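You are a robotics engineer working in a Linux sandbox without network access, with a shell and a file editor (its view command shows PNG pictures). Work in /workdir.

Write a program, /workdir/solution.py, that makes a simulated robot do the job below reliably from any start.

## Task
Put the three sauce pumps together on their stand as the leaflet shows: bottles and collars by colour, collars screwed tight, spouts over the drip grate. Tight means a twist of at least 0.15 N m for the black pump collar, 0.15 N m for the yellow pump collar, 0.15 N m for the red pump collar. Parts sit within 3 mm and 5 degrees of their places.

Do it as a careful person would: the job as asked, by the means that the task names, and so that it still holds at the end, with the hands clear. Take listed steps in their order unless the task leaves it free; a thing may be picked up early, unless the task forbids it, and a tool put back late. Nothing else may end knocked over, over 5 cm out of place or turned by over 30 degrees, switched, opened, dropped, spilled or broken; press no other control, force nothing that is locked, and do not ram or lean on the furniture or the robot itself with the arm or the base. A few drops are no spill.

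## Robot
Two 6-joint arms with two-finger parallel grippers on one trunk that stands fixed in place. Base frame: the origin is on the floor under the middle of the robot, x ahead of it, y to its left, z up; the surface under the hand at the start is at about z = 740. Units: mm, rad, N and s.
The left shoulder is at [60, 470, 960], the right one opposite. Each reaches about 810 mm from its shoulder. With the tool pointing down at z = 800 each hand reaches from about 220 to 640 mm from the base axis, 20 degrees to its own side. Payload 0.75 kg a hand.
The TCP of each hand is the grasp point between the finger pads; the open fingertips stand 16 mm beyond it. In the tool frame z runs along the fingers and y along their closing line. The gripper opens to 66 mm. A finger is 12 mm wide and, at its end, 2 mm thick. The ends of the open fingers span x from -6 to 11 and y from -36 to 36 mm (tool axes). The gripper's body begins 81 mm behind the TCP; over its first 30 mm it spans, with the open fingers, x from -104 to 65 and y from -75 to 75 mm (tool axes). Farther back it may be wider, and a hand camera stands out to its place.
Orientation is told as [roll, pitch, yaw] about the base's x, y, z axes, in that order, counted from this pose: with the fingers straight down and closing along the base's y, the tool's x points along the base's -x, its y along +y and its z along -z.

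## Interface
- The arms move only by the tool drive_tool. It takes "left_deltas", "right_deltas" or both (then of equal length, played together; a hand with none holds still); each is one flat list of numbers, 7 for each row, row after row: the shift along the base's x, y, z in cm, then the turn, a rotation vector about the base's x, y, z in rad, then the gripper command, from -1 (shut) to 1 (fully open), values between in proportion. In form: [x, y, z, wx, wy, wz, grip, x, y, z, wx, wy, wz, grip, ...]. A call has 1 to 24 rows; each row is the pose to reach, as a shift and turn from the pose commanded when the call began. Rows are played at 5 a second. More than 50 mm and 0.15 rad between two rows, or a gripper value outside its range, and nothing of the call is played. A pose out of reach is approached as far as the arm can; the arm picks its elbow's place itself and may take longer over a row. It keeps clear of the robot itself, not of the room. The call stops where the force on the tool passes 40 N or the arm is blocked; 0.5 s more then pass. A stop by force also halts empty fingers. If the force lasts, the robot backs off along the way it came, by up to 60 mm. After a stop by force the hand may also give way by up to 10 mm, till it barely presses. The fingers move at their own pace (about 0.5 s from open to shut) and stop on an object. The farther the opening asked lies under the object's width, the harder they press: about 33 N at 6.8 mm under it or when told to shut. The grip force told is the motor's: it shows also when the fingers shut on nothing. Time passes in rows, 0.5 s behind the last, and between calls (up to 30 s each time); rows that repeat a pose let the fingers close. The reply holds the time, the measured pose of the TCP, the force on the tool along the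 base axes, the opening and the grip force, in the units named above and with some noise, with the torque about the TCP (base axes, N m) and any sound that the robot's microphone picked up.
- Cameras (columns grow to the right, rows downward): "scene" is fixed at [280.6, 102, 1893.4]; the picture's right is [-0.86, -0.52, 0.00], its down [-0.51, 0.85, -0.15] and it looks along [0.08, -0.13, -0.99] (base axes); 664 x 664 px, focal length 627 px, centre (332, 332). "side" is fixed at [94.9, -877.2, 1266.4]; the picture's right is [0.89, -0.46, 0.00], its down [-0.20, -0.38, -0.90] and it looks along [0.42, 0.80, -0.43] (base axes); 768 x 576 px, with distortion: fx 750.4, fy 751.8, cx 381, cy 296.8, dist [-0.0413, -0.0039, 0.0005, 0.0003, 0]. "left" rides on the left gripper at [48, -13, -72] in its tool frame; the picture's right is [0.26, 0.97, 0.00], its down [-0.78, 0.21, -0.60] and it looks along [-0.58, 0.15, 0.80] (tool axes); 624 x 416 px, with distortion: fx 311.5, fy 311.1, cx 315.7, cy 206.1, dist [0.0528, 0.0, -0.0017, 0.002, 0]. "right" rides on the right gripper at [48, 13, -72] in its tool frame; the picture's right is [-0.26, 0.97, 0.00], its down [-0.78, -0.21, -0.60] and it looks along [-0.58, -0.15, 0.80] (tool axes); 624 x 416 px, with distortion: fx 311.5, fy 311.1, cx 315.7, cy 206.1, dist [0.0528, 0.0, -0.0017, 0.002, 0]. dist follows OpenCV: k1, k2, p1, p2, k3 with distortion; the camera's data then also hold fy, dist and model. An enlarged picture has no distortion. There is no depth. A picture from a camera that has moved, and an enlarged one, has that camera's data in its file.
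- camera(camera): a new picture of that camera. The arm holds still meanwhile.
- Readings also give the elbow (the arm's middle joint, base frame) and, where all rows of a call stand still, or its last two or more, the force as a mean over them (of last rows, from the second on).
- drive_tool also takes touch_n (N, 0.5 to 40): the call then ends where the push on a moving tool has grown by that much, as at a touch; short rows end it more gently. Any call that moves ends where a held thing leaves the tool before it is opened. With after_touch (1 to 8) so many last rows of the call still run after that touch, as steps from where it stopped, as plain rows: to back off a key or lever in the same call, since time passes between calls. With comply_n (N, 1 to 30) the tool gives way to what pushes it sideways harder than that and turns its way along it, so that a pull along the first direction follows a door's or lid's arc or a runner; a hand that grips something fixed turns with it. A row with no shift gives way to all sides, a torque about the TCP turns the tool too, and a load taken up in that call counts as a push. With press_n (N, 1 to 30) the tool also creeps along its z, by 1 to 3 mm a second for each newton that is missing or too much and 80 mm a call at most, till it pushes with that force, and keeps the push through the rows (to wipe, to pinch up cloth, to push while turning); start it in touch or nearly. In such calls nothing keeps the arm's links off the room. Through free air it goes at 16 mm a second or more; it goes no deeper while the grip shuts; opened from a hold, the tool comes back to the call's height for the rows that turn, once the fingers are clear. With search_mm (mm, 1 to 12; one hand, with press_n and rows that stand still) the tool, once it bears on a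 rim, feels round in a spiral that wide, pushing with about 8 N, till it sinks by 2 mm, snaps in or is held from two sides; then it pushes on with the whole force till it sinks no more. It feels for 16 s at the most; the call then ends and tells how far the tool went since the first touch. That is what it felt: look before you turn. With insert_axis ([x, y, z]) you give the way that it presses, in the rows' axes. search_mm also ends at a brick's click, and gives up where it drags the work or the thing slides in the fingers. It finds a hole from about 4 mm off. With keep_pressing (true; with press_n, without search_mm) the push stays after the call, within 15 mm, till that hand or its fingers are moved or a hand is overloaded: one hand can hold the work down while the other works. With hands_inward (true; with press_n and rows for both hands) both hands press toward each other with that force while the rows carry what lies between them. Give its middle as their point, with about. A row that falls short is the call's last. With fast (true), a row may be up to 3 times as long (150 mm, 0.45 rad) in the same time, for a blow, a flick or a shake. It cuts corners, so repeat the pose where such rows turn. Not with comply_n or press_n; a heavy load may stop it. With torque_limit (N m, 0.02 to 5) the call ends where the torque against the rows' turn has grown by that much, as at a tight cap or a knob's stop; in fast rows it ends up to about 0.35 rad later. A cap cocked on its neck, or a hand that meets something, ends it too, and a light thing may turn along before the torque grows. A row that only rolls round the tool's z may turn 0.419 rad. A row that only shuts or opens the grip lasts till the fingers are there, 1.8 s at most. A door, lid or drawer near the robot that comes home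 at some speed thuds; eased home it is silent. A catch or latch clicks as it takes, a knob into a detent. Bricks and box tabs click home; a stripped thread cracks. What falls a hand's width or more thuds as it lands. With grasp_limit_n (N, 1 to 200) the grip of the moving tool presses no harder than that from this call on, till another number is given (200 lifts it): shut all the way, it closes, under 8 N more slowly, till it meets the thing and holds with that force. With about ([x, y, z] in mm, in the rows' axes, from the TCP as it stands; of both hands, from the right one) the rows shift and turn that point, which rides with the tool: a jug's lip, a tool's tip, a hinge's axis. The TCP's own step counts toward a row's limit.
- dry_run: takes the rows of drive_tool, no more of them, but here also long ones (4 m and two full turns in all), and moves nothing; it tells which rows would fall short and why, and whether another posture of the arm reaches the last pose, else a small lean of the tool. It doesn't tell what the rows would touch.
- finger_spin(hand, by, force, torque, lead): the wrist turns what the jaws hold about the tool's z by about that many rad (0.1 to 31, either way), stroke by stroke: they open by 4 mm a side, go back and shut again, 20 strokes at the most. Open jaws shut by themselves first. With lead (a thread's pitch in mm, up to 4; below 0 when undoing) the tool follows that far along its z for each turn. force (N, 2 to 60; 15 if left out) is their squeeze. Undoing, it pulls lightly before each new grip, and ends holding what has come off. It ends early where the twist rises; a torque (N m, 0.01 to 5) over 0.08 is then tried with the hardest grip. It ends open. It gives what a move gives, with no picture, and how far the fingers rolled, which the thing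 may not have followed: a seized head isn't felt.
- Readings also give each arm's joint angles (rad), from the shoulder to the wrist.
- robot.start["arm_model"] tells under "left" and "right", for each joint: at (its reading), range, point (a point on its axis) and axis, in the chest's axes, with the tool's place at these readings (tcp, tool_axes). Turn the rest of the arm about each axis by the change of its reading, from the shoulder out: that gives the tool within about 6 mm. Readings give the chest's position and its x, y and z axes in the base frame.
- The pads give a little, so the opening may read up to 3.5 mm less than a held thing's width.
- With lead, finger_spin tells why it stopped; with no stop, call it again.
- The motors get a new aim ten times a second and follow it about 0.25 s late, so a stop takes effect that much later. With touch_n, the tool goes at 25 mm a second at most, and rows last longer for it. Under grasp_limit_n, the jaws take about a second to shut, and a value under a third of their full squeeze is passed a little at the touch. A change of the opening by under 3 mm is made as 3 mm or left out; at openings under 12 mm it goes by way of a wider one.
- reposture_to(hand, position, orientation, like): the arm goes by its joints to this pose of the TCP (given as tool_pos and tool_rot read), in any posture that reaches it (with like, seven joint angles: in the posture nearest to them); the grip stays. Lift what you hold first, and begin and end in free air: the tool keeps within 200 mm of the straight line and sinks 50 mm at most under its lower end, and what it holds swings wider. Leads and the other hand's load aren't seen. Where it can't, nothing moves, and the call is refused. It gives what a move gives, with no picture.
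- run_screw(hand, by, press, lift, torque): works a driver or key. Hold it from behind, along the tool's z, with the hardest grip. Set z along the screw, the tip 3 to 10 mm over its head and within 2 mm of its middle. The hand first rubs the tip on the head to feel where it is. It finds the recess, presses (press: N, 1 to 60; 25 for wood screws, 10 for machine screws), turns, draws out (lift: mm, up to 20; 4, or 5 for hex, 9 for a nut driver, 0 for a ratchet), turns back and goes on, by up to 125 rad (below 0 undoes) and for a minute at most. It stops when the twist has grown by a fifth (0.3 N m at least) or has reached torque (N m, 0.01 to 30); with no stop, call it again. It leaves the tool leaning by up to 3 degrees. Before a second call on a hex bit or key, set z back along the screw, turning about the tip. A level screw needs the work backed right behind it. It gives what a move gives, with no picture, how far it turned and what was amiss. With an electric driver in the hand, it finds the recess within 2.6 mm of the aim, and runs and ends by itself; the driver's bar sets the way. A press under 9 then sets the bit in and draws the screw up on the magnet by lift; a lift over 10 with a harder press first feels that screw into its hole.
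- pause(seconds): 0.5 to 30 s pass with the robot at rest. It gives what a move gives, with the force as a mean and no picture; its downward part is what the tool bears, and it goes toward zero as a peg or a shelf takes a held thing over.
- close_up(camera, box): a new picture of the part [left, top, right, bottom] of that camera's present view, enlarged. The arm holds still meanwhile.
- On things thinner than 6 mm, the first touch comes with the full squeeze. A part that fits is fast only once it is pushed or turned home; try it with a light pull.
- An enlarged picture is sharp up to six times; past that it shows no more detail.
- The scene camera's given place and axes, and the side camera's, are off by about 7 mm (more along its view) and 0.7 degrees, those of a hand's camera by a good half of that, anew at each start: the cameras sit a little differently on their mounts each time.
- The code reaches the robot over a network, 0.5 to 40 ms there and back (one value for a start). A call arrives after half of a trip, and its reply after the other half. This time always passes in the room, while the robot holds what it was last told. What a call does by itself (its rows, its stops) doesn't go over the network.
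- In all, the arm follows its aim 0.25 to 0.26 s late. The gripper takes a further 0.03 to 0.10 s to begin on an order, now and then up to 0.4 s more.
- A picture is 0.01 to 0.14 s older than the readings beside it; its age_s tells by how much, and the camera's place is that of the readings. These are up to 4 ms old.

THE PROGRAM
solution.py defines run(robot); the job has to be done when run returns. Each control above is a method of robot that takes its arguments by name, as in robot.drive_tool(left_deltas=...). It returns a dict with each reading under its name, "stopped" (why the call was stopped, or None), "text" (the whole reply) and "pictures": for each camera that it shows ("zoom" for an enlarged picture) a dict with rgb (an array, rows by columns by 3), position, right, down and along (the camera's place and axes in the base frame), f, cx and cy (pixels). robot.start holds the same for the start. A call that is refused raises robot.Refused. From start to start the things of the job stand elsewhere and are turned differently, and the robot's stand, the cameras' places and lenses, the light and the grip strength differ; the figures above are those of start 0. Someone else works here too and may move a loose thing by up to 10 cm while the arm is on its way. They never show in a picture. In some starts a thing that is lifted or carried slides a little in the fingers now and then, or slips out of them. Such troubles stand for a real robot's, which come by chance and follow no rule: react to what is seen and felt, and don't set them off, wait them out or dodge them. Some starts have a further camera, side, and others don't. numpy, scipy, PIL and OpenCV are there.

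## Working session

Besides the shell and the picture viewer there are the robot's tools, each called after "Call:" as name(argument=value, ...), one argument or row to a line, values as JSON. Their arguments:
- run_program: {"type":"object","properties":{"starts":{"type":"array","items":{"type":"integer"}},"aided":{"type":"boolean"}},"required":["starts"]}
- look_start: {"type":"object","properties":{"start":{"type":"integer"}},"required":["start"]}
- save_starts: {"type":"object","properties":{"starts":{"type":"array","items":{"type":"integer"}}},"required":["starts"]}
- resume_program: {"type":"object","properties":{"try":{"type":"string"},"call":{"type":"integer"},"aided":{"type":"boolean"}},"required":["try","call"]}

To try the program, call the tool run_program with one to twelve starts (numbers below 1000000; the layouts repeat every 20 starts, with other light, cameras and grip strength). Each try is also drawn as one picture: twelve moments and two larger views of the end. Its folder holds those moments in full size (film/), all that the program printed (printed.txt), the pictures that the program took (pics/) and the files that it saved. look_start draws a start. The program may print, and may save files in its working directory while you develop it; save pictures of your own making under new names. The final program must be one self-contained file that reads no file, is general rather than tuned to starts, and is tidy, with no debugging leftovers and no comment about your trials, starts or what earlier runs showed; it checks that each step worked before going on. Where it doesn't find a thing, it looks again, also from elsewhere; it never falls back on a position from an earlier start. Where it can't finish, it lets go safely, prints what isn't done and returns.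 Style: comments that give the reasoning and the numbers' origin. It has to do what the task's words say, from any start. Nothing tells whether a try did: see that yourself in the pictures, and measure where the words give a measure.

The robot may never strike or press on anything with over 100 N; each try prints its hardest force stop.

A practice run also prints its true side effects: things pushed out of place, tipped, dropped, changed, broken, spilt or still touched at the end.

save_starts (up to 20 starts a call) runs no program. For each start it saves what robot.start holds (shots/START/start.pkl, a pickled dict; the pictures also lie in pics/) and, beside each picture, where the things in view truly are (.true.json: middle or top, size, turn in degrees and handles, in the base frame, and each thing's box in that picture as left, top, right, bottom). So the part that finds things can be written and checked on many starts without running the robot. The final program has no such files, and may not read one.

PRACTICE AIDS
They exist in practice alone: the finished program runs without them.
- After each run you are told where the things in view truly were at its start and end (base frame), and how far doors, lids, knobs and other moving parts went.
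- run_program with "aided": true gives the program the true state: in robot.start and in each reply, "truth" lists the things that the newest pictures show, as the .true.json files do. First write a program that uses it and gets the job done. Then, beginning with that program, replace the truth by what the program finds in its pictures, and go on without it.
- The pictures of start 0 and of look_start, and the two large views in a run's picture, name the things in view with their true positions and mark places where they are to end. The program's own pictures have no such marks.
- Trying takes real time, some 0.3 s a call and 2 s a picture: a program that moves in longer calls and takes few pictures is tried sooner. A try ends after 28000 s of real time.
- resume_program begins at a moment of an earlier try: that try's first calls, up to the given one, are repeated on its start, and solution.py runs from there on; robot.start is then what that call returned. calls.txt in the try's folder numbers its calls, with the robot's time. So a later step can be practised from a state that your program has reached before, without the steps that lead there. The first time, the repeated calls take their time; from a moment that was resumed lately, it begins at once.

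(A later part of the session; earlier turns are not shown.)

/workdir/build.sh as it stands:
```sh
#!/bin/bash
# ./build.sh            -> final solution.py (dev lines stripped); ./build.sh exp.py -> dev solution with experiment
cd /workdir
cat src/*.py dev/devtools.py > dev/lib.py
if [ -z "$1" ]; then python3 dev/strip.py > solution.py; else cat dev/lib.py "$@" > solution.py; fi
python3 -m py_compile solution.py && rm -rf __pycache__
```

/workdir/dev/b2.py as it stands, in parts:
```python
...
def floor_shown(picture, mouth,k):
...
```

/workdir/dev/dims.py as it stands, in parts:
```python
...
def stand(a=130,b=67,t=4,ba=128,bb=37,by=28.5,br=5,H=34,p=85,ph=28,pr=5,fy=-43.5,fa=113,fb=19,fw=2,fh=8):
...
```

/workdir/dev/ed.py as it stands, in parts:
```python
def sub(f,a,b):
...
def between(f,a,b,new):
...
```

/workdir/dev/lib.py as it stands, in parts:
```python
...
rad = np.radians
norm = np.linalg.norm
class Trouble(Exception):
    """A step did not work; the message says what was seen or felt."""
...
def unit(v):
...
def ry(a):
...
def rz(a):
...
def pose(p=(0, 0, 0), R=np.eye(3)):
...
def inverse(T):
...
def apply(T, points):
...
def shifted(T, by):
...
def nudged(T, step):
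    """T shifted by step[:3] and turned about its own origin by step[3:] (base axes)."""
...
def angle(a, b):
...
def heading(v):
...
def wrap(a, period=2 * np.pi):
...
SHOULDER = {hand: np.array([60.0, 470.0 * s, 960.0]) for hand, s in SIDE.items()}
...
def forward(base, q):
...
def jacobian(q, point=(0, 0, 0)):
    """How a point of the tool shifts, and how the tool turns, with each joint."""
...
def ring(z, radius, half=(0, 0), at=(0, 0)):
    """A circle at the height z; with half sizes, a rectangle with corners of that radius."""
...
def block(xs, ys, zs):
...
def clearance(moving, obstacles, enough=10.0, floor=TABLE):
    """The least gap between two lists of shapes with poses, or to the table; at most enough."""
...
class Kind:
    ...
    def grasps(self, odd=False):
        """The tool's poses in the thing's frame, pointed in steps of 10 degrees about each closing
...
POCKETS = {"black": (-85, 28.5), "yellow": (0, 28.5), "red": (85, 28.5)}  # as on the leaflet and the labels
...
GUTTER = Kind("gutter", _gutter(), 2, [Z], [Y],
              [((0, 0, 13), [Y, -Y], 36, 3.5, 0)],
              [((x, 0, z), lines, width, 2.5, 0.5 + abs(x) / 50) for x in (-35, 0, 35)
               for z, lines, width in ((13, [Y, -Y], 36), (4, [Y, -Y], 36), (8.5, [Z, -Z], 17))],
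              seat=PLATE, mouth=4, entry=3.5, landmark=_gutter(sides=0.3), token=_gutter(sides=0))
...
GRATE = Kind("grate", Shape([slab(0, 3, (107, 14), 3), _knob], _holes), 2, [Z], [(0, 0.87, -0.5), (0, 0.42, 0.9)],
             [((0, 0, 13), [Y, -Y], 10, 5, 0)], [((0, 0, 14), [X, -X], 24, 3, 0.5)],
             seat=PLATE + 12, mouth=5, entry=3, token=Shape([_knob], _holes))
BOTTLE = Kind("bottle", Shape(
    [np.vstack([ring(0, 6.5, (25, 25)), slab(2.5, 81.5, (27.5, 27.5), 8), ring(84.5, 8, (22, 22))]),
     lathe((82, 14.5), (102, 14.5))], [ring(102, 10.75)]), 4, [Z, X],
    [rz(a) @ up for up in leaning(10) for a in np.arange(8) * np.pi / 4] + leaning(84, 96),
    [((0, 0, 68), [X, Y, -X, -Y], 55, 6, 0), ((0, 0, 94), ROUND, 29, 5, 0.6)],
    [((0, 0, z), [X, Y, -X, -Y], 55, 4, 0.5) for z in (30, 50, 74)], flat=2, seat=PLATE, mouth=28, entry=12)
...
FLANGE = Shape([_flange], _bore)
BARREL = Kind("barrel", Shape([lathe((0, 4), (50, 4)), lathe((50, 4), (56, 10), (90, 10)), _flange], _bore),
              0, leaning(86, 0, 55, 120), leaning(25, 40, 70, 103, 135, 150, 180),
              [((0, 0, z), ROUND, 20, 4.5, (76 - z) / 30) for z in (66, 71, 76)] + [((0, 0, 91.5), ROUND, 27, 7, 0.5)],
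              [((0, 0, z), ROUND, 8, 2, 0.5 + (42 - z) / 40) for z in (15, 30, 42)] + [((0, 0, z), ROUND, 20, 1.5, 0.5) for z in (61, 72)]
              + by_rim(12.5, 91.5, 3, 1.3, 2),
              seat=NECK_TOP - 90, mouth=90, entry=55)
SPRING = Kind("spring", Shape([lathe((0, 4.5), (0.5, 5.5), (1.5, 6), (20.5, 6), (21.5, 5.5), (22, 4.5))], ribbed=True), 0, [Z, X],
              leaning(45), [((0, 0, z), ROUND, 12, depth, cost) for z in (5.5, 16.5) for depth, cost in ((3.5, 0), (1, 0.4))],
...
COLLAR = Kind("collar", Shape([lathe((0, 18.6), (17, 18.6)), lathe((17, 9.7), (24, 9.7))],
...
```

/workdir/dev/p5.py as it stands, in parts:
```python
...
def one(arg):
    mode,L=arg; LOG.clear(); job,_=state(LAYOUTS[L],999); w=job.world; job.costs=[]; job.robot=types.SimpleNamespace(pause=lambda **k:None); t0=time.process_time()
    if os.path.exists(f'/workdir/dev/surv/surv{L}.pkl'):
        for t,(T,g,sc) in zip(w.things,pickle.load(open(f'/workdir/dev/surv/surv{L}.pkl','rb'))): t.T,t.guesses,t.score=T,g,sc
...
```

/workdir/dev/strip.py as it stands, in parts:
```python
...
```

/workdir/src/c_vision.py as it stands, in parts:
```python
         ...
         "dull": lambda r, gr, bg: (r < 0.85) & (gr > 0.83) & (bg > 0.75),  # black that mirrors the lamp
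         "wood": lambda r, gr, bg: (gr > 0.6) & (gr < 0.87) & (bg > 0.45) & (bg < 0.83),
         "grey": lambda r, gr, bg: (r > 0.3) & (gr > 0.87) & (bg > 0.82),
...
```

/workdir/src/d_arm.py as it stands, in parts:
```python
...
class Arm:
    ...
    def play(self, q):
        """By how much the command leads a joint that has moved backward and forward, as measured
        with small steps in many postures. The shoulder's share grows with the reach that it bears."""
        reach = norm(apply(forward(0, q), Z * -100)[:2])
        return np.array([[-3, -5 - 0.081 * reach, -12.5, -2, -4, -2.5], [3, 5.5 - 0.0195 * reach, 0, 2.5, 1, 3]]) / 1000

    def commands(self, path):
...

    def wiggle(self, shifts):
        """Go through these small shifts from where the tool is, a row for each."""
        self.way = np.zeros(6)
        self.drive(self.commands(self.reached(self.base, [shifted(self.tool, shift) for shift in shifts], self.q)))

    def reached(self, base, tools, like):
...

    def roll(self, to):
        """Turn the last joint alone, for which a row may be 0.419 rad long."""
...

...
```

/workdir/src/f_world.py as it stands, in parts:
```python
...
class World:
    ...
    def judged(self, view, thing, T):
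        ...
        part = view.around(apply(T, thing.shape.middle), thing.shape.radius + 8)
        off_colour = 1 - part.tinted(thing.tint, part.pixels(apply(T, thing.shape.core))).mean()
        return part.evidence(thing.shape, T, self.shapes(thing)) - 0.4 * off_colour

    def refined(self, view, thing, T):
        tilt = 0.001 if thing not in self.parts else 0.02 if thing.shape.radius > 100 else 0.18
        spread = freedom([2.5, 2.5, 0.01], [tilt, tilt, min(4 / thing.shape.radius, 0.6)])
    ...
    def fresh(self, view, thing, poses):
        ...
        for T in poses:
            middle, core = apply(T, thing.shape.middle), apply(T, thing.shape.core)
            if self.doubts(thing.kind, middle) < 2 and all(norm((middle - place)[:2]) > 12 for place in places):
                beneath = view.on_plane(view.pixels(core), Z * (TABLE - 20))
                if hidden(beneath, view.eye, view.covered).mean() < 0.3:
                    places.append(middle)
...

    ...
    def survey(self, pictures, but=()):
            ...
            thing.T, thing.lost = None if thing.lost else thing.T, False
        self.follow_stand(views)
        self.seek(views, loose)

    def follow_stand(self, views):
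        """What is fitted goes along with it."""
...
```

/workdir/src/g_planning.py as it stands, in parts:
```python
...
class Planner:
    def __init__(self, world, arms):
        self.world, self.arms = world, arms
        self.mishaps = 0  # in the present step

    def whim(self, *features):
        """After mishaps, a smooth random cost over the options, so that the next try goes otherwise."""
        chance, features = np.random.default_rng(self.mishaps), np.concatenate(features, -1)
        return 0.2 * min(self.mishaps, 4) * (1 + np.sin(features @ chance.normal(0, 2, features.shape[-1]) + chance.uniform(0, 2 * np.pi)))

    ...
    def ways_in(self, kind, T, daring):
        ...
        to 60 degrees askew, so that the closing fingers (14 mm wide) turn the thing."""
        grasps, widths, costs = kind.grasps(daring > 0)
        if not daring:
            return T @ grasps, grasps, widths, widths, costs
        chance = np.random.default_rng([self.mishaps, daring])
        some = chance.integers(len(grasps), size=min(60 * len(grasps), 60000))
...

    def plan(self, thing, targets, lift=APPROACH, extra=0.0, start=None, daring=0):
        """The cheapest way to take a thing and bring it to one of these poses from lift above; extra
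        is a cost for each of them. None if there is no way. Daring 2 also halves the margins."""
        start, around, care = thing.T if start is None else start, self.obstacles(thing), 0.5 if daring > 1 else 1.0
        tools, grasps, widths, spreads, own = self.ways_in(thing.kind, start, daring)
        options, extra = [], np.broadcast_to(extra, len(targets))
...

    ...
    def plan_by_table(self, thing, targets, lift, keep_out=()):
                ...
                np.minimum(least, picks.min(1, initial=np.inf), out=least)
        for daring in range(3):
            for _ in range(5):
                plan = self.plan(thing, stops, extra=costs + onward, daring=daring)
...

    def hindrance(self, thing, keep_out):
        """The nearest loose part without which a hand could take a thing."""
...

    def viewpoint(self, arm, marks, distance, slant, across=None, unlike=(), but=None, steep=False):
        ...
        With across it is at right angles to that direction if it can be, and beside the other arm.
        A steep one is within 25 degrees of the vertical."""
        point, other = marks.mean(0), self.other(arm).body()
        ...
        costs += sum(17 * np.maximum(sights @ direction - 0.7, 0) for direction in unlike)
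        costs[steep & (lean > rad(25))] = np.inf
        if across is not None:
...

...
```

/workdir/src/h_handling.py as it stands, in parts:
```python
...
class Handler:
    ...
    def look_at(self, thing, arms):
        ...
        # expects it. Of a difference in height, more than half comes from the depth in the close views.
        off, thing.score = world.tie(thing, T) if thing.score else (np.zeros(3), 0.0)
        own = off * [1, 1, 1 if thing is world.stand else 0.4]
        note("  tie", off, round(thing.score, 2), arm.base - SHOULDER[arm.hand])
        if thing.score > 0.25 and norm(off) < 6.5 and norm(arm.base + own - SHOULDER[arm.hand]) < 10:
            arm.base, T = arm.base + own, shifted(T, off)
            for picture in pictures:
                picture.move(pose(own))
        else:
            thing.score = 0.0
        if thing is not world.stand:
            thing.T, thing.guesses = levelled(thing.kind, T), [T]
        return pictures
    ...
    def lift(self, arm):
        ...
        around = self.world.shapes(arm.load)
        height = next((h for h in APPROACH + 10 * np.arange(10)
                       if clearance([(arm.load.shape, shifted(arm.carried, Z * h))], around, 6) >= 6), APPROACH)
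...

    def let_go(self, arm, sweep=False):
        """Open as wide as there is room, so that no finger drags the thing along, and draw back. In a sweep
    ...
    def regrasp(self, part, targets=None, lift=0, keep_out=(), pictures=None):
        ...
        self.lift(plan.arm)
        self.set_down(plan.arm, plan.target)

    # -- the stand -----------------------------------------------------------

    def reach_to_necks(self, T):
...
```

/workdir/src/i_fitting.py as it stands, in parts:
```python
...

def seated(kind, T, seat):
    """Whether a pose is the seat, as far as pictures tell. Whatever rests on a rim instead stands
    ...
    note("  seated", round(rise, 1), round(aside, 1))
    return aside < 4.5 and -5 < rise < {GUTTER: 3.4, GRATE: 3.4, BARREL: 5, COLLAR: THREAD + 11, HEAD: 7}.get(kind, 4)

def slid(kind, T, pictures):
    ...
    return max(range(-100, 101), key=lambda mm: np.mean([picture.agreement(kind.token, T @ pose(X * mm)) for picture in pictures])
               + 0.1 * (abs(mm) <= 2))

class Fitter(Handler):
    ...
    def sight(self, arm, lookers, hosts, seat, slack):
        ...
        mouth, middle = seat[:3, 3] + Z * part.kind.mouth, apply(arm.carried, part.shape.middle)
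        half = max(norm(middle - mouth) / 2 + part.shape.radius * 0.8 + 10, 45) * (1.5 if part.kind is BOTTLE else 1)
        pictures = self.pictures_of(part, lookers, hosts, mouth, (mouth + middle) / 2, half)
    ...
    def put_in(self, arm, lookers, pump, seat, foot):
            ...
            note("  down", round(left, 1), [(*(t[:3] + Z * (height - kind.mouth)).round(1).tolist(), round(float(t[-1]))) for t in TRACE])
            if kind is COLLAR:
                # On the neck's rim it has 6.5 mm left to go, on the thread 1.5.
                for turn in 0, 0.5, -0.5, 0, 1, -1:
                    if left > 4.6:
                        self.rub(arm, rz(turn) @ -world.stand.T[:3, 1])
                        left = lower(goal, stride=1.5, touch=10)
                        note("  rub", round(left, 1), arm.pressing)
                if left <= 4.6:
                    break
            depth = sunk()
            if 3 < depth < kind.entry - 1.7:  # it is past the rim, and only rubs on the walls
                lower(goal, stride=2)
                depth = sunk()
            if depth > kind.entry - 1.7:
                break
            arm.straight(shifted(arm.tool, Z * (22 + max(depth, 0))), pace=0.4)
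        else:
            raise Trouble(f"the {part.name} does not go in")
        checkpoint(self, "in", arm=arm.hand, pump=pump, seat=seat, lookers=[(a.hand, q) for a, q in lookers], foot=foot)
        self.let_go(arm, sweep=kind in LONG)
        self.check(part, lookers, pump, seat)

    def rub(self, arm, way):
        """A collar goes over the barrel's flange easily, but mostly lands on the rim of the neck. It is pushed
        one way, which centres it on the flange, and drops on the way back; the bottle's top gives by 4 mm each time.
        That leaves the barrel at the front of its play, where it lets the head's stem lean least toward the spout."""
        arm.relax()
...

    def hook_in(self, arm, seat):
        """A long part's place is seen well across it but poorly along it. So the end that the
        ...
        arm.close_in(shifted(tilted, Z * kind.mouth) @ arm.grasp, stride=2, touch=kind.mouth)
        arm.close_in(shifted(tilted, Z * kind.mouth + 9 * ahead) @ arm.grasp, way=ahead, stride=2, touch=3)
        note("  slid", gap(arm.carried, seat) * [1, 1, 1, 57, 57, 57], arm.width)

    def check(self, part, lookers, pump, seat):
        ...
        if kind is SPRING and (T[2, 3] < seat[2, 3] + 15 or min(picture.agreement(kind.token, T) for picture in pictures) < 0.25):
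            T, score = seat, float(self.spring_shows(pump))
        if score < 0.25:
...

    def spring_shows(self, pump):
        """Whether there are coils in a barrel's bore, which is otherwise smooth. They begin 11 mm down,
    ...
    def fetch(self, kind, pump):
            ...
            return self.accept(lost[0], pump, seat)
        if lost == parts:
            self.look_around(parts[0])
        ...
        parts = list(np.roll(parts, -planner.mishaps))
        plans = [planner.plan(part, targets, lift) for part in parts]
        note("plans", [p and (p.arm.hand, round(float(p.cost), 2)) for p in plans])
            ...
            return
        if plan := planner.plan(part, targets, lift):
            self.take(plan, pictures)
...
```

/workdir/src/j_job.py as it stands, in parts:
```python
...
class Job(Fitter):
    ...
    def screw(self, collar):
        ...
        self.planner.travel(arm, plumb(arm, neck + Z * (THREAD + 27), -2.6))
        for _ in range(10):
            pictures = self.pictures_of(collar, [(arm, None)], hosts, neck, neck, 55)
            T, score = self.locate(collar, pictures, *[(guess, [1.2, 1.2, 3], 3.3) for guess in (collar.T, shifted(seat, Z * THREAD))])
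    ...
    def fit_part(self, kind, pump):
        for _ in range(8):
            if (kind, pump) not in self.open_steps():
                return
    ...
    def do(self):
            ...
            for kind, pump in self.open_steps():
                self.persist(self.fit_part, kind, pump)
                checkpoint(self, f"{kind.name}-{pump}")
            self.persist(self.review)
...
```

```bash
cd /workdir; cat > /tmp/e1.py <<'E'
import sys; sys.path.insert(0,'/workdir/dev')
from ed import *
# --- boards
sub('c_vision.py','(bg > 0.45) & (bg < 0.83),','(bg > 0.45) & (bg < 0.9),')
sub('f_world.py','''        off_colour = 1 - part.tinted(thing.tint, part.pixels(apply(T, thing.shape.core))).mean()
        return part.evidence(thing.shape, T, self.shapes(thing)) - 0.4 * off_colour
''','''        off_colour = 1 - part.tinted(thing.tint, part.pixels(apply(T, thing.shape.core))).mean()
        if thing not in self.parts:  # what lies on a board covers up to half of it
            off_colour = max(2 * off_colour - 1, 0)
        return part.evidence(thing.shape, T, self.shapes(thing)) - 0.4 * off_colour
''')
sub('f_world.py','''            middle, core = apply(T, thing.shape.middle), apply(T, thing.shape.core)
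            if self.doubts''','''            middle, core = apply(T, thing.shape.middle), apply(T, thing.shape.core)
            if thing not in self.parts and any(norm(middle - other[:3, 3]) < 150 for _, other in self.shapes(thing, *self.parts)):
                continue
            if self.doubts''')
# --- ties
sub('f_world.py','''        self.follow_stand(views)
        self.seek(views, loose)
''','''        self.follow_stand(views)
        self.seek(views, loose)
        self.view.known, self.view.covered = [], []
''')
between('h_handling.py','''        off, thing.score = world.tie(thing, T) if thing.score''','''        if thing is not world.stand:
            thing.T, thing.guesses''','''        off, thing.score = world.tie(thing, T) if thing.score else (np.zeros(3), 0.0)
        note("  tie", off, round(thing.score, 2), arm.base - SHOULDER[arm.hand])
        if thing.score < 0.25 or norm(off) > 11:  # then all that is known is that it is not sunk into its support
            sunk = (world.rested(thing, T, T[:3, 3] + 1e6 * Z) - T)[2, 3]
            off, thing.score = Z * sunk * (0 < sunk < 10 and not hosts), 0.0
        own = np.clip(arm.base + off * [1, 1, 1 if thing is world.stand else 0.4] - SHOULDER[arm.hand], -9, 9) + SHOULDER[arm.hand] - arm.base
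        arm.base, T = arm.base + own, shifted(T, own * [1, 1, 0] + off * Z)
        for picture in pictures:
            picture.move(pose(own))
''')
# --- planner
sub('g_planning.py','''        self.mishaps = 0  # in the present step
''','''        self.mishaps = 0  # in the present step,
        self.detours = 0  # and how often a part has been laid down anew in it
''')
sub('g_planning.py','''        chance, features = np.random.default_rng(self.mishaps), np.concatenate(features, -1)
        return 0.2 * min(self.mishaps, 4) *''','''        setbacks = self.mishaps + max(self.detours - 1, 0)
        chance, features = np.random.default_rng([self.mishaps, setbacks]), np.concatenate(features, -1)
        return 0.2 * min(setbacks, 4) *''')
sub('g_planning.py','''extra=0.0, start=None, daring=0):
        """The cheapest way to take a thing and bring it to one of these poses from lift above; extra
        is a cost for each of them. None if there is no way. Daring 2 also halves the margins."""
        start, around, care = thing.T if start is None else start, self.obstacles(thing), 0.5 if daring > 1 else 1.0
''','''extra=0.0, start=None, daring=False, care=1.0):
        """The cheapest way to take a thing and bring it to one of these poses from lift above; extra
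        is a cost for each of them. None if there is no way."""
        start, around = thing.T if start is None else start, self.obstacles(thing)
''')
sub('g_planning.py','grasps, widths, costs = kind.grasps(daring > 0)','grasps, widths, costs = kind.grasps(daring)')
sub('g_planning.py','chance = np.random.default_rng([self.mishaps, daring])','chance = np.random.default_rng([self.mishaps, self.detours])')
between('g_planning.py','''        for daring in range(3):
            for _ in range(5):''','''    def hindrance''','''        ventures = dict(), dict(daring=True), dict(daring=True, care=0.5)
        # How a round thing is turned about its axis makes no other stop.
        weights = [50 * bool(kind.symmetry), 50 * bool(kind.symmetry), 50, 1]
        for venture in ventures:
            fallback = None
            for _ in range(5):
                plan = self.plan(thing, stops, extra=costs + onward, **venture)
                if plan is None:
                    break
                start = shifted(plan.target, Z * -2)
                if targets is None or self.plan(thing, targets, lift, start=start):
                    return plan
                fallback = fallback or (self.plan(thing, targets, lift, start=start, care=0.5) and plan)
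                onward[np.abs((stops - plan.target) * weights).max((1, 2)) < 40] = np.inf
            if fallback:
                return fallback
        # Else elsewhere; a thing that is upside down is best laid on its side, from where it can be stood up.
        costs += easy - stops[:, 2, 2] + 2 * (norm((stops - thing.T)[:, :2, 3], axis=1) < 60)
        return next(filter(None, (self.plan(thing, stops, extra=costs, **venture) for venture in ventures)), None)

    def direct(self, part, targets, lift):
        """A way to bring a part as it lies; with half the margins once it has been laid down for that."""
        return self.plan(part, targets, lift) or (self.plan(part, targets, lift, care=0.5) if self.detours else None)

''')
sub('g_planning.py','''A steep one is within 25 degrees of the vertical."""''','''A steep one is as near to the vertical as the views come."""''')
sub('g_planning.py','costs[steep & (lean > rad(25))] = np.inf','costs[steep & (lean > lean.min())] = np.inf')
sub('h_handling.py','''        self.set_down(plan.arm, plan.target)

''','''        self.set_down(plan.arm, plan.target)
        self.planner.detours += targets is not None

''')
# --- arm
sub('d_arm.py','''with small steps in many postures. The shoulder's share grows with the reach that it bears."""
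        reach = norm(apply(forward(0, q), Z * -100)[:2])
        return np.array([[-3, -5 - 0.081 * reach, -12.5, -2, -4, -2.5], [3, 5.5 - 0.0195 * reach, 0, 2.5, 1, 3]]) / 1000
''','''with small steps in many postures. The shoulder's share grows with the reach that it bears,
        and the wrist sags with the lever of the hand's weight, which acts 110 mm behind the TCP."""
        reach, levers = norm(apply(forward(0, q), Z * -100)[:2]), jacobian(q, Z * -110)[2] * [0, 0, 0, 1, 1, 0]
        return ([[-3, -5 - 0.081 * reach, -12.5, -2.5, -4, -2.5], [3, 5.5 - 0.0195 * reach, 0, 2.5, 1.5, 3]] + 0.08 * levers) / 1000
''')
sub('d_arm.py','''    def wiggle(self, shifts):
        """Go through these small shifts from where the tool is, a row for each."""
        self.way = np.zeros(6)
        self.drive(self.commands(self.reached(self.base, [shifted(self.tool, shift) for shift in shifts], self.q)))
''','''    def wiggle(self, shifts, turns=0.0):
        """Go through these small shifts, and turns about the vertical, from where the tool is, a row for each."""
        tools = [nudged(self.tool, np.r_[shift, Z * turn]) for shift, turn in zip(shifts, np.broadcast_to(turns, len(shifts)))]
        self.way = np.zeros(6)
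        self.drive(self.commands(self.reached(self.base, tools, self.q)))
''')
sub('d_arm.py','''    def roll(self, to):''','''    def lift(self, height):
        if path := self.line(shifted(self.tool, Z * height)):
            self.follow(path, pace=0.4)
        else:
            self.rise(height)

    def roll(self, to):''')
between('h_handling.py','''        height = next((h for h in APPROACH + 10''','''    def let_go''','''        arm.lift(next((h for h in APPROACH + 10 * np.arange(10)
                       if clearance([(arm.load.shape, shifted(arm.carried, Z * h))], around, 6) >= 6), APPROACH))

''')
# --- fitting
sub('i_fitting.py','{GUTTER: 3.4, GRATE: 3.4,','{GUTTER: 2.9, GRATE: 2.9,')
sub('i_fitting.py','+ 0.1 * (abs(mm) <= 2))','+ 0.2 * (abs(mm) <= 2))')
sub('i_fitting.py','(1.5 if part.kind is BOTTLE else 1)','(1.5 if part.kind in (BOTTLE, *LONG) else 1)')
between('i_fitting.py','''            if kind is COLLAR:
                # On the neck's rim''','''        else:
            raise Trouble(f"the {part.name} does not go in")''','''            if kind is COLLAR:
                # On the neck's rim it has 6.5 mm left to go, on the thread 1.5. It is rubbed along the row of
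                # bottles: a barrel pushed to the back of its play would let the head lean by 6 degrees, not 4.
                for turn in 0, np.pi, 0.4, np.pi - 0.4, -0.4, np.pi + 0.4:
                    if left > 4.6:
                        self.rub(arm, rz(turn) @ world.stand.T[:3, 0])
                        left = lower(goal, stride=1.5, touch=10)
                        note("  rub", round(left, 1), arm.pressing)
                if left <= 4.6:
                    break
            depth = sunk()
            for turn in (0, 0.5, -0.5) * (kind is not COLLAR):
                if depth < kind.entry - 1.7:
                    miss = (apply(seat, foot) - apply(arm.carried, foot)).mean(0) * [1, 1, 0]
                    if norm(miss) > 6:
                        break
                    # Once it is past the rim it only rubs on the walls, and is pushed harder.
                    if kind is BOTTLE or depth < 3:
                        self.rub(arm, rz(turn) @ unit(miss), norm(miss))
                    left = lower(goal, stride=2, touch=(kind.mouth + 5) * (depth < 3))
                    note("  rub", round(left, 1), miss)
                    depth = sunk()
            if depth > kind.entry - 1.7:
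                break
            arm.lift(22 + max(depth, 0))
''')
between('i_fitting.py','''    def rub(self, arm, way):''','''    def hook_in''','''    def rub(self, arm, way, miss=0.0):
        """Slide a part that has landed on a rim, miss short of its opening, over it with a push of about 6 N. A
        bottle goes round twice and is turned to and fro. Other parts go there and back by more, because
        the top of the bottle under them gives by 4 mm before they slide."""
        arm.relax()
        if arm.load.kind is BOTTLE:
            phases = np.linspace(0, 4 * np.pi, 19)
            shifts = [way * miss + 2.2 * rz(phase) @ way for phase in phases]
            arm.wiggle(np.array([*shifts, way * miss, way * miss]) - 3 * Z, np.r_[0.04 * np.sin(1.5 * phases), 0, 0])
        else:
            arm.wiggle(np.outer(np.array([0, 2.5, 5, 7.5, 7.5, 5, 2.5, 0, -2, -4, -6, -6, -3, 0, 0]) + miss, way) - 3 * Z)

''')
sub('i_fitting.py','''        arm.close_in(shifted(tilted, Z * kind.mouth + 9 * ahead) @ arm.grasp, way=ahead, stride=2, touch=3)
''','''        left = arm.close_in(shifted(tilted, Z * kind.mouth + 9 * ahead) @ arm.grasp, way=ahead, stride=2, touch=3)
        if left < 0.7 and arm.pressing @ ahead < 2.5:  # it has met no end, so it rides on a rim and has gone too far
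            note("  overshot")
            arm.close_in(shifted(tilted, Z * kind.mouth + 5 * ahead) @ arm.grasp, way=-ahead, stride=2)
''')
sub('i_fitting.py','T, score = seat, float(self.spring_shows(pump))','T, score = seat, float(CORE[0] < self.floor_shown(pump) < CORE[1])')
between('i_fitting.py','''    def spring_shows(self, pump):''','''        if lost == parts:''','''    def floor_shown(self, pump):
        """Look straight down a barrel's bore, whose floor is darker than all else there, and tell
        the radius of the largest disc of that floor that shows."""
        hosts = self.hosts(SPRING, pump)
        mouth = self.world.seat(SPRING, pump)[:3, 3] + Z * SPRING.mouth
        for arm in sorted(self.arms.values(), key=lambda arm: norm(mouth - arm.base)):
            self.planner.park(self.planner.other(arm))
            if (q := self.planner.viewpoint(arm, mouth + ring(3, 6)[::4], 130, 0, steep=True)[0]) is not None:
                break
        else:
            raise Trouble(f"no hand can look into the barrel of the {pump} pump")
        self.planner.travel(arm, q)
        picture = self.registered(arm, hosts, mouth, mouth, 45) or arm.picture(mouth, 45)
        grey, cells = picture.soft.mean(2) + 5, np.arange(-9, 9, 0.2)
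        floor = mouth + block(cells, cells, [-SPRING.mouth]).reshape(len(cells), -1, 3)
        through = norm(picture.on_plane(picture.pixels(floor), mouth) - mouth, axis=-1) < 7
        level = cv2.medianBlur(picture.at(grey, floor), 5)
        # The floor has a tenth to a fifth of the flange's brightness, and the walls at least half as much again.
        dark = level < min(1.45 * np.percentile(level[through], 10), 0.4 * np.median(picture.at(grey, mouth + ring(0, 10))))
        radius = 0.2 * cv2.distanceTransform(np.pad(np.uint8(through & dark), 1), cv2.DIST_L2, 5).max()
        note("  floor", pump, round(angle(picture.eye - mouth, Z), 2), round(radius, 1))
        show("bore", [picture], [(FLANGE, hosts[-1].T)])
        return radius

    def spring_astray(self, springs, pump):
        """After a mishap a spring may have got into a barrel unseen, or lie on it. It is the one
        that is missing, or that was put next to there, or that the scene camera is least sure of."""
        seat, shown = self.world.seat(SPRING, pump), self.floor_shown(pump)
        if shown < CORE[1]:
            spring = min(springs, key=lambda part: 0 if part.T is None else min(norm((part.T - seat)[:2, 3]) / 100, 0.4 + part.score))
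            top = shifted(seat, Z * SPRING.mouth)
            if shown > CORE[0]:
                spring.loose_at(seat)
                self.accept(spring, pump, seat)
            elif spring.T is None or norm(spring.middle - top[:3, 3]) > 20:
                spring.loose_at(top)
                spring.guesses += [top @ pose(6 * Z, rz(a) @ ry(np.pi / 2)) @ pose(-spring.shape.middle) for a in np.arange(0, 3, 0.5)]

    def fetch(self, kind, pump):
        """Take the handiest part for this place; one that no hand can bring there as it lies is laid down otherwise."""
        world, planner = self.world, self.planner
        parts = [part for part in world.parts if part.kind is kind and not part.fitted and part.colour in (None, pump)]
        if kind is SPRING and planner.mishaps:
            self.spring_astray(parts, pump)
            if world.fitted(kind, pump):
                return
        seat, lost = world.seat(kind, pump), [part for part in parts if part.T is None]
''')
sub('i_fitting.py','plans = [planner.plan(part, targets, lift) for part in parts]','plans = [planner.direct(part, targets, lift) for part in parts]')
sub('i_fitting.py','if plan := planner.plan(part, targets, lift):','if plan := planner.direct(part, targets, lift):')
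sub('i_fitting.py','''def seated(kind, T, seat):''','''# How wide (radius, mm) the floor of a barrel shows through a spring in it: 3.2 to 3.7, against 5 and more without.
CORE = 2.8, 4.4


def seated(kind, T, seat):''')
sub('j_job.py','''                self.persist(self.fit_part, kind, pump)
''','''                self.planner.detours = 0
                self.persist(self.fit_part, kind, pump)
''')
sub('j_job.py','''        for _ in range(8):
            if (kind, pump) not in''','''        for _ in range(10):
            if (kind, pump) not in''')
E
python3 /tmp/e1.py && ./build.sh dev/j1.py && grep -n "daring" src/*.py | cut -c1-140; cat dev/p5.py | head -60
```

```text
src/g_planning.py:91:    def ways_in(self, kind, T, daring):
src/g_planning.py:96:        grasps, widths, costs = kind.grasps(daring)
src/g_planning.py:97:        if not daring:
src/g_planning.py:112:    def plan(self, thing, targets, lift=APPROACH, extra=0.0, start=None, daring=False, care=1.0):
src/g_planning.py:116:        tools, grasps, widths, spreads, own = self.ways_in(thing.kind, start, daring)
src/g_planning.py:180:        with as little daring as it takes. Failing that, or with no targets, so that it is easy to take."""
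src/g_planning.py:191:        ventures = dict(), dict(daring=True), dict(daring=True, care=0.5)
"""kinematic dry run: p5.py mode layouts...   mode: 0 as is, s<dx>,<dy> stand moved, r<seed> random part moves"""
from off import *
import multiprocessing as mp, time, types, io, traceback
LOG=[]; TRIES=int(os.environ.get('TRIES',3))
def follow(self,corners,pace=1,opening=None,**o):
    self.motors=corners[-1]-self.offsets; self.lag=np.zeros(6); self.moves=getattr(self,'moves',0)+1
    if not self.load: self.width=self.opening
def close_in(self,T,*a,**k):
    p=self.line(T)
    if p is None: raise Trouble('close_in out of reach')
    follow(self,p); return 0.0
def grip(self,opening,**o): self.opening=opening; self.width=opening if opening else getattr(self,'want',10)-1
Arm.follow=follow; Arm.close_in=close_in; Arm.grip=grip; Arm.make_sure=lambda s:None; Arm.nudge=Arm.relax=Arm.wiggle=lambda *a,**k:None
Arm.read=lambda s,r:None
Arm.picture=lambda s,*a:types.SimpleNamespace(eye=(s.tool@s.mount)[:3,3],hand=s.hand,move=lambda M:None)
def together(m):
    for a,c in m.items(): follow(a,c)
lib.follow_together=together
World.identify=lambda s,t,p,o:(0.5,t.T); World.tie=lambda s,t,T:(np.zeros(3),0.5); lib.matched=lambda k,T,*a:(0.5,T); lib.show=lambda *a:None; lib.checkpoint=lambda *a,**k:None
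def note(*w):
    if w[0]=='TROUBLE': LOG.append(f'!{w[2]}' if isinstance(w[2],Trouble) else traceback.format_exc())
    if w[0] in('hindrance',) or w[0]=='handier' and w[1][0]>w[1][1]: LOG.append(str(w))
    if w[0]=='stand to': LOG.append(f'stand{np.round(w[2][:2]).astype(int).tolist()}{w[4] or ""}')
lib.note=note
def survey(s):
    s.planner.park(*s.arms.values())
    for t in s.world.things:
        if t.lost: t.lost=False; t.T=shifted(t.T,Z*2) if t is not s.world.stand else t.T
Job.survey=survey; Job.recheck=lambda *a:None
take0=Job.take
def take(s,plan,p):
    plan.arm.want=plan.width; take0(s,plan,p); LOG.append(f'askew{57*norm(gap(plan.entry,plan.grasp)[3:]):.0f}') if norm(gap(plan.entry,plan.grasp)[3:])>.1 else 0; LOG.append(f'rim') if plan.width in(3,14.7) else 0; s.costs.append((round(float(plan.cost),1),plan.thing.name))
Job.take=take
reg0=Job.regrasp
def regrasp(s,part,*a,**k): LOG.append('re '+part.name); reg0(s,part,*a,**k)
Job.regrasp=regrasp
set0=Job.set_down
def set_down(s,arm,T):
    p=arm.load; set0(s,arm,T); U,_,V=np.linalg.svd(p.T[:3,:3]); p.T[:3,:3]=U@V; LOG.append(f'{arm.hand[0]}>{np.int_(p.middle[:2]).tolist()}{"|" if abs(T[2,2])>.9 else "-"}'.replace(' ',''))
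Job.set_down=set_down
draw0=Job.draw_stand
def draw(s,T): LOG.append('leg'); b=s.world.stand.T; draw0(s,T); [setattr(p,'T',s.world.stand.T@inverse(b)@p.T) for p in s.world.parts if p.fitted]
Job.draw_stand=draw
Job.registered=lambda s,l,h,m,p,half:half==70 and -l.tool[2,2]>0.3
Job.spring_shows=lambda s,p:False
def put_in(s,arm,lookers,pump,seat,foot):
    part=arm.load; kind=part.kind
    if len(lookers)<2: LOG.append(f'{len(lookers)} lookers for {part.name}')
    for l,q in lookers:
        if q is not None:
            try: s.planner.travel(l,q)
            except NoWay as e: LOG.append(f'noway looker {part.name}')
    arm.close_in(shifted(seat,Z*(kind.mouth-kind.entry))@arm.grasp)
    s.let_go(arm); part.T=seat; s.accept(part,pump,seat)
Job.put_in=put_in
def screw(s,c):
    neck=s.world.seat(COLLAR,c.pump)[:3,3]; arm=s.nearer_arm(neck,54); s.planner.travel(arm,plumb(arm,neck+Z*33,-2.6))
    for roll in (-2.6,0,2.3):
        q=plumb(arm,neck+Z*7,roll)
        if not workable(q,-0.03): raise Trouble('screw reach')
```

```bash
cd /workdir; sed -i 's/^Job.spring_shows=.*/Job.floor_shown=lambda s,p:5.5/' dev/p5.py; cat > dev/j3.py <<'E'
_note2=note; CAP_CALLS=900
def note(*w):
    _note2(*w)
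    if w and w[0]=='TROUBLE' and not isinstance(w[2],Trouble): raise KeyboardInterrupt
    if _robot and _robot.n>CAP_CALLS and w[0] not in('END','GIVEUP','LEVER'): raise KeyboardInterrupt
def tilt_now(job,arm,cap):
    (arm or job.scene).picture(cap,70)
    t=_robot.truth; S=job.world.stand.T
    return [(i['name'][-6:],np.round(apply(inverse(S),i['centre'])).tolist(),i['tilt'],i['yaw']) for i in t if ('head' in i['name'] or 'barrel' in i['name'] or 'bottle' in i['name']) and norm(np.subtract(i['centre'],cap)[:2])<45]
def lever(job,head,sign,force,far=16):
    seat,hosts=job.world.seat(HEAD,head.pump),job.hosts(HEAD,head.pump); cap=apply(seat,Z*48)
    arm=job.nearer_arm(cap,50)
    lean=np.clip((norm((cap-arm.base)[:2])-540)/200,0,0.17)
    roll=wrap(heading(forward(0,plumb(arm,cap,0,lean))[:3,1])-heading(head.T[:3,0]),np.pi)
    job.planner.travel(arm,plumb(arm,cap+Z*22,roll,lean))
    T,score=job.locate(head,job.pictures_of(head,[(arm,None)],hosts,seat[:3,3],cap,70),(head.T,[1.2,1.2,3],1.5))
    high=(T-seat)[2,3]*(score>0.25)
    arm.close_in(forward(arm.base,plumb(arm,cap+Z*high,roll,lean)),stride=3)
    arm.grip(0,grasp_limit_n=force); w=arm.width
    way=sign*job.world.stand.T[:3,1]; TRACE.clear()
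    left=arm.close_in(shifted(arm.tool,way*far),way=way,stride=2.5,touch=far+1)
    tr=[(round(float(far+t[:3]@way),1),round(float(t[-1]),1)) for t in TRACE]; w2=arm.width
    arm.grip(50,grasp_limit_n=200); arm.rise(25)
    note('LEVER',sign,force,w,w2,tr,tilt_now(job,arm,cap))
def run(robot):
    global CAP_CALLS
    job,_=begin(robot)
    try:
        for action in job.prepare,job.take_stock: job.persist(action); checkpoint(job,action.__name__)
        pump=max(POCKETS,key=lambda p:job.world.seat(BOTTLE,p)[0,3])
        STEPS[2:]=[(k,pump) for k in (BOTTLE,BARREL,SPRING,COLLAR,HEAD)]
        for kind,p in job.open_steps():
            job.planner.detours=0; job.persist(job.fit_part,kind,p); checkpoint(job,f'{kind.name}-{p}')
        head=job.world.fitted(HEAD,pump); CAP_CALLS=980
        note('LEVER',0,tilt_now(job,None,apply(head.T,Z*48)))
        for sign,force in (1,8),(-1,8),(1,8),(1,25):
            try: lever(job,head,sign,force)
            except Trouble as t: note('LEVER failed',t); job.free_hands(False)
        job.spout_turn(head)
    except (Trouble,KeyboardInterrupt) as t: _note2('GIVEUP',t)
    CAP_CALLS=1e9
    job.leave(); note('END',[(k.name,p) for k,p in job.open_steps()]); verdict(job)
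E
./build.sh dev/j3.py; cd dev; tail -22 p5.py | head -30; nproc; time timeout 550 python3 p5.py 0 2>&1 | cut -c1-200
```

```text
    def tries(f,*a):
        for k in range(TRIES):
            try:
                job.planner.mishaps=k
                if k: job.free_hands(keep=k%3); job.survey()
                return f(*a) or True
            except Exception as e: note('TROUBLE',0,e)
    for kind,pump in STEPS[:3 if mode[0]=='s' else 99]:
        if not tries(job.fit_part,kind,pump):
            LOG.append(f'FAILED {kind.name} {pump}')
            for a in job.arms.values(): a.load=None
            p=[p for p in w.parts if p.kind is kind and not p.fitted and p.colour in(None,pump)]
            if not p: continue
            p=p[0]
            pickle.dump([(t.T,t.fitted,t.pump) for t in w.things],open(f'/tmp/case_{mode}_{L}_{kind.name}_{pump}.pkl','wb'))
            if p.T is not None: LOG.append(f'at {p.middle.round()} {p.T[:3,2]}')
            p.T=w.seat(kind,pump); p.fitted=p.done=True; p.pump=pump
    short=[k+(f' x{n}' if n>1 else '') for k,n in ((k,len(list(g))) for k,g in itertools.groupby(LOG))]
    return f"{head} {time.process_time()-t0:.0f}s reach {job.reach_to_necks(w.stand.T):.0f} {sorted(job.costs)[-2:]} "+'; '.join(short)
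if __name__=='__main__':
    with mp.Pool(2) as p:
        for s in p.imap(one,[(m,int(a)) for m in sys.argv[1].split('/') for a in sys.argv[2:] or range(20)]): print(s,flush=True)
2
0 stand [507.   9.] -91 65s reach 554 [(1.6, 'head'), (3.3, 'head')] stand[-150, -30]['head']; re head; r>[449,-513]-; stand[-150, -30]; leg
1 stand [454.  19.] -9 49s reach 551 [(3.5, 'head'), (3.8, 'barrel')] stand[-70, 60]; leg; re grate; l>[439,498]|
2 stand [479. -15.] -104 35s reach 553 [(2.2, 'black bottle'), (2.5, 'barrel')] stand[-110, -10]; leg
3 stand [498. -21.] -91 42s reach 555 [(3.8, 'barrel'), (3.9, 'barrel')] stand[-130, 50]['head']; re head; r>[462,-550]-; stand[-130, 50]; leg
4 stand [517.  93.] -178 35s reach 568 [(4.6, 'head'), (6.1, 'barrel')] stand[-90, 60]; leg; re barrel; askew44; r>[419,-36]-
5 stand [505. -24.] -91 33s reach 560 [(1.9, 'barrel'), (2.8, 'barrel')] stand[-120, 60]; leg; re barrel; r>[599,-511]-
6 stand [481. -16.] 17 59s reach 557 [(3.1, 'head'), (5.1, 'head')] stand[-80, 60]; leg; re head; r>[449,-118]-
7 stand [462.  91.] -22 46s reach 554 [(4.5, 'head'), (4.6, 'barrel')] stand[-50, 50]; leg; re barrel; r>[354,3]-
8 stand [509.  39.] -97 41s reach 554 [(2.3, 'barrel'), (3.5, 'barrel')] stand[-120, 10]; leg; re barrel; r>[520,-470]-
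9 stand [504.  36.] -90 41s reach 552 [(2.3, 'head'), (2.5, 'spring')] stand[-140, 20]['head']; re head; r>[651,-470]-; stand[-140, 20]; leg
10 stand [440.  44.] -124 37s reach 558 [(3.9, 'barrel'), (4.5, 'barrel')] stand[-50, 10]; leg; re barrel; rim; r>[655,-465]-; re barrel; r>[580,-466]-
11 stand [502. -10.] -90 42s reach 552 [(2.2, 'head'), (3.5, 'barrel')] stand[-140, 40]; leg
12 stand [491. -10.] 23 54s reach 551 [(4.6, 'head'), (8.0, 'head')] stand[-100, 40]; leg; re barrel; r>[443,-95]-; re barrel; r>[468,-95]-
13 stand [532.  97.] -92 54s reach 561 [(5.5, 'barrel'), (5.7, 'yellow bottle')] stand[-160, 10]; leg; re yellow bottle; l>[420,454]|; re barrel; rim; r>[498,-420]-; re barrel; !no hand can take the b
14 stand [533. -40.] 171 42s reach 567 [(3.0, 'head'), (3.5, 'black bottle')] stand[-80, -30]; leg; re black bottle; l>[506,35]|; re barrel; r>[449,-563]-; re black collar; l>[531,35]|
15 stand [504. -14.] -90 40s reach 555 [(2.1, 'barrel'), (2.1, 'head')] stand[-120, -30]['head']; re head; r>[599,-502]-; stand[-120, -30]; leg
16 stand [496. -78.] -15 49s reach 568 [(3.7, 'red bottle'), (5.3, 'barrel')] stand[-60, 80]; leg; stand[-20, -140]; leg; re red bottle; l>[398,19]|; re barrel; r>[520,-555]-; re barrel; rim; r>[445,-
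17 stand [478. -16.] -92 61s reach 554 [(3.6, 'head'), (4.3, 'barrel')] stand[-100, -20]; leg; re barrel; r>[465,-523]-; re barrel; rim; r>[490,-523]-; re spring; r>[515,-523]|
18 stand [486.  15.] 18 42s reach 558 [(3.9, 'barrel'), (5.1, 'head')] stand[-80, 30]; leg; re black bottle; l>[374,337]-
19 stand [417. 151.] -35 39s reach 561 [(5.7, 'barrel'), (8.5, 'head')] re barrel; r>[516,-368]-; re barrel; askew30; r>[491,-368]-; re barrel; rim; r>[566,-368]-
real	7m49.421s
user	15m3.150s
sys	0m3.642s
```

```bash
cd /workdir; ./build.sh dev/j3.py; cp -r src old/src_054
```

```text
(no output)
```

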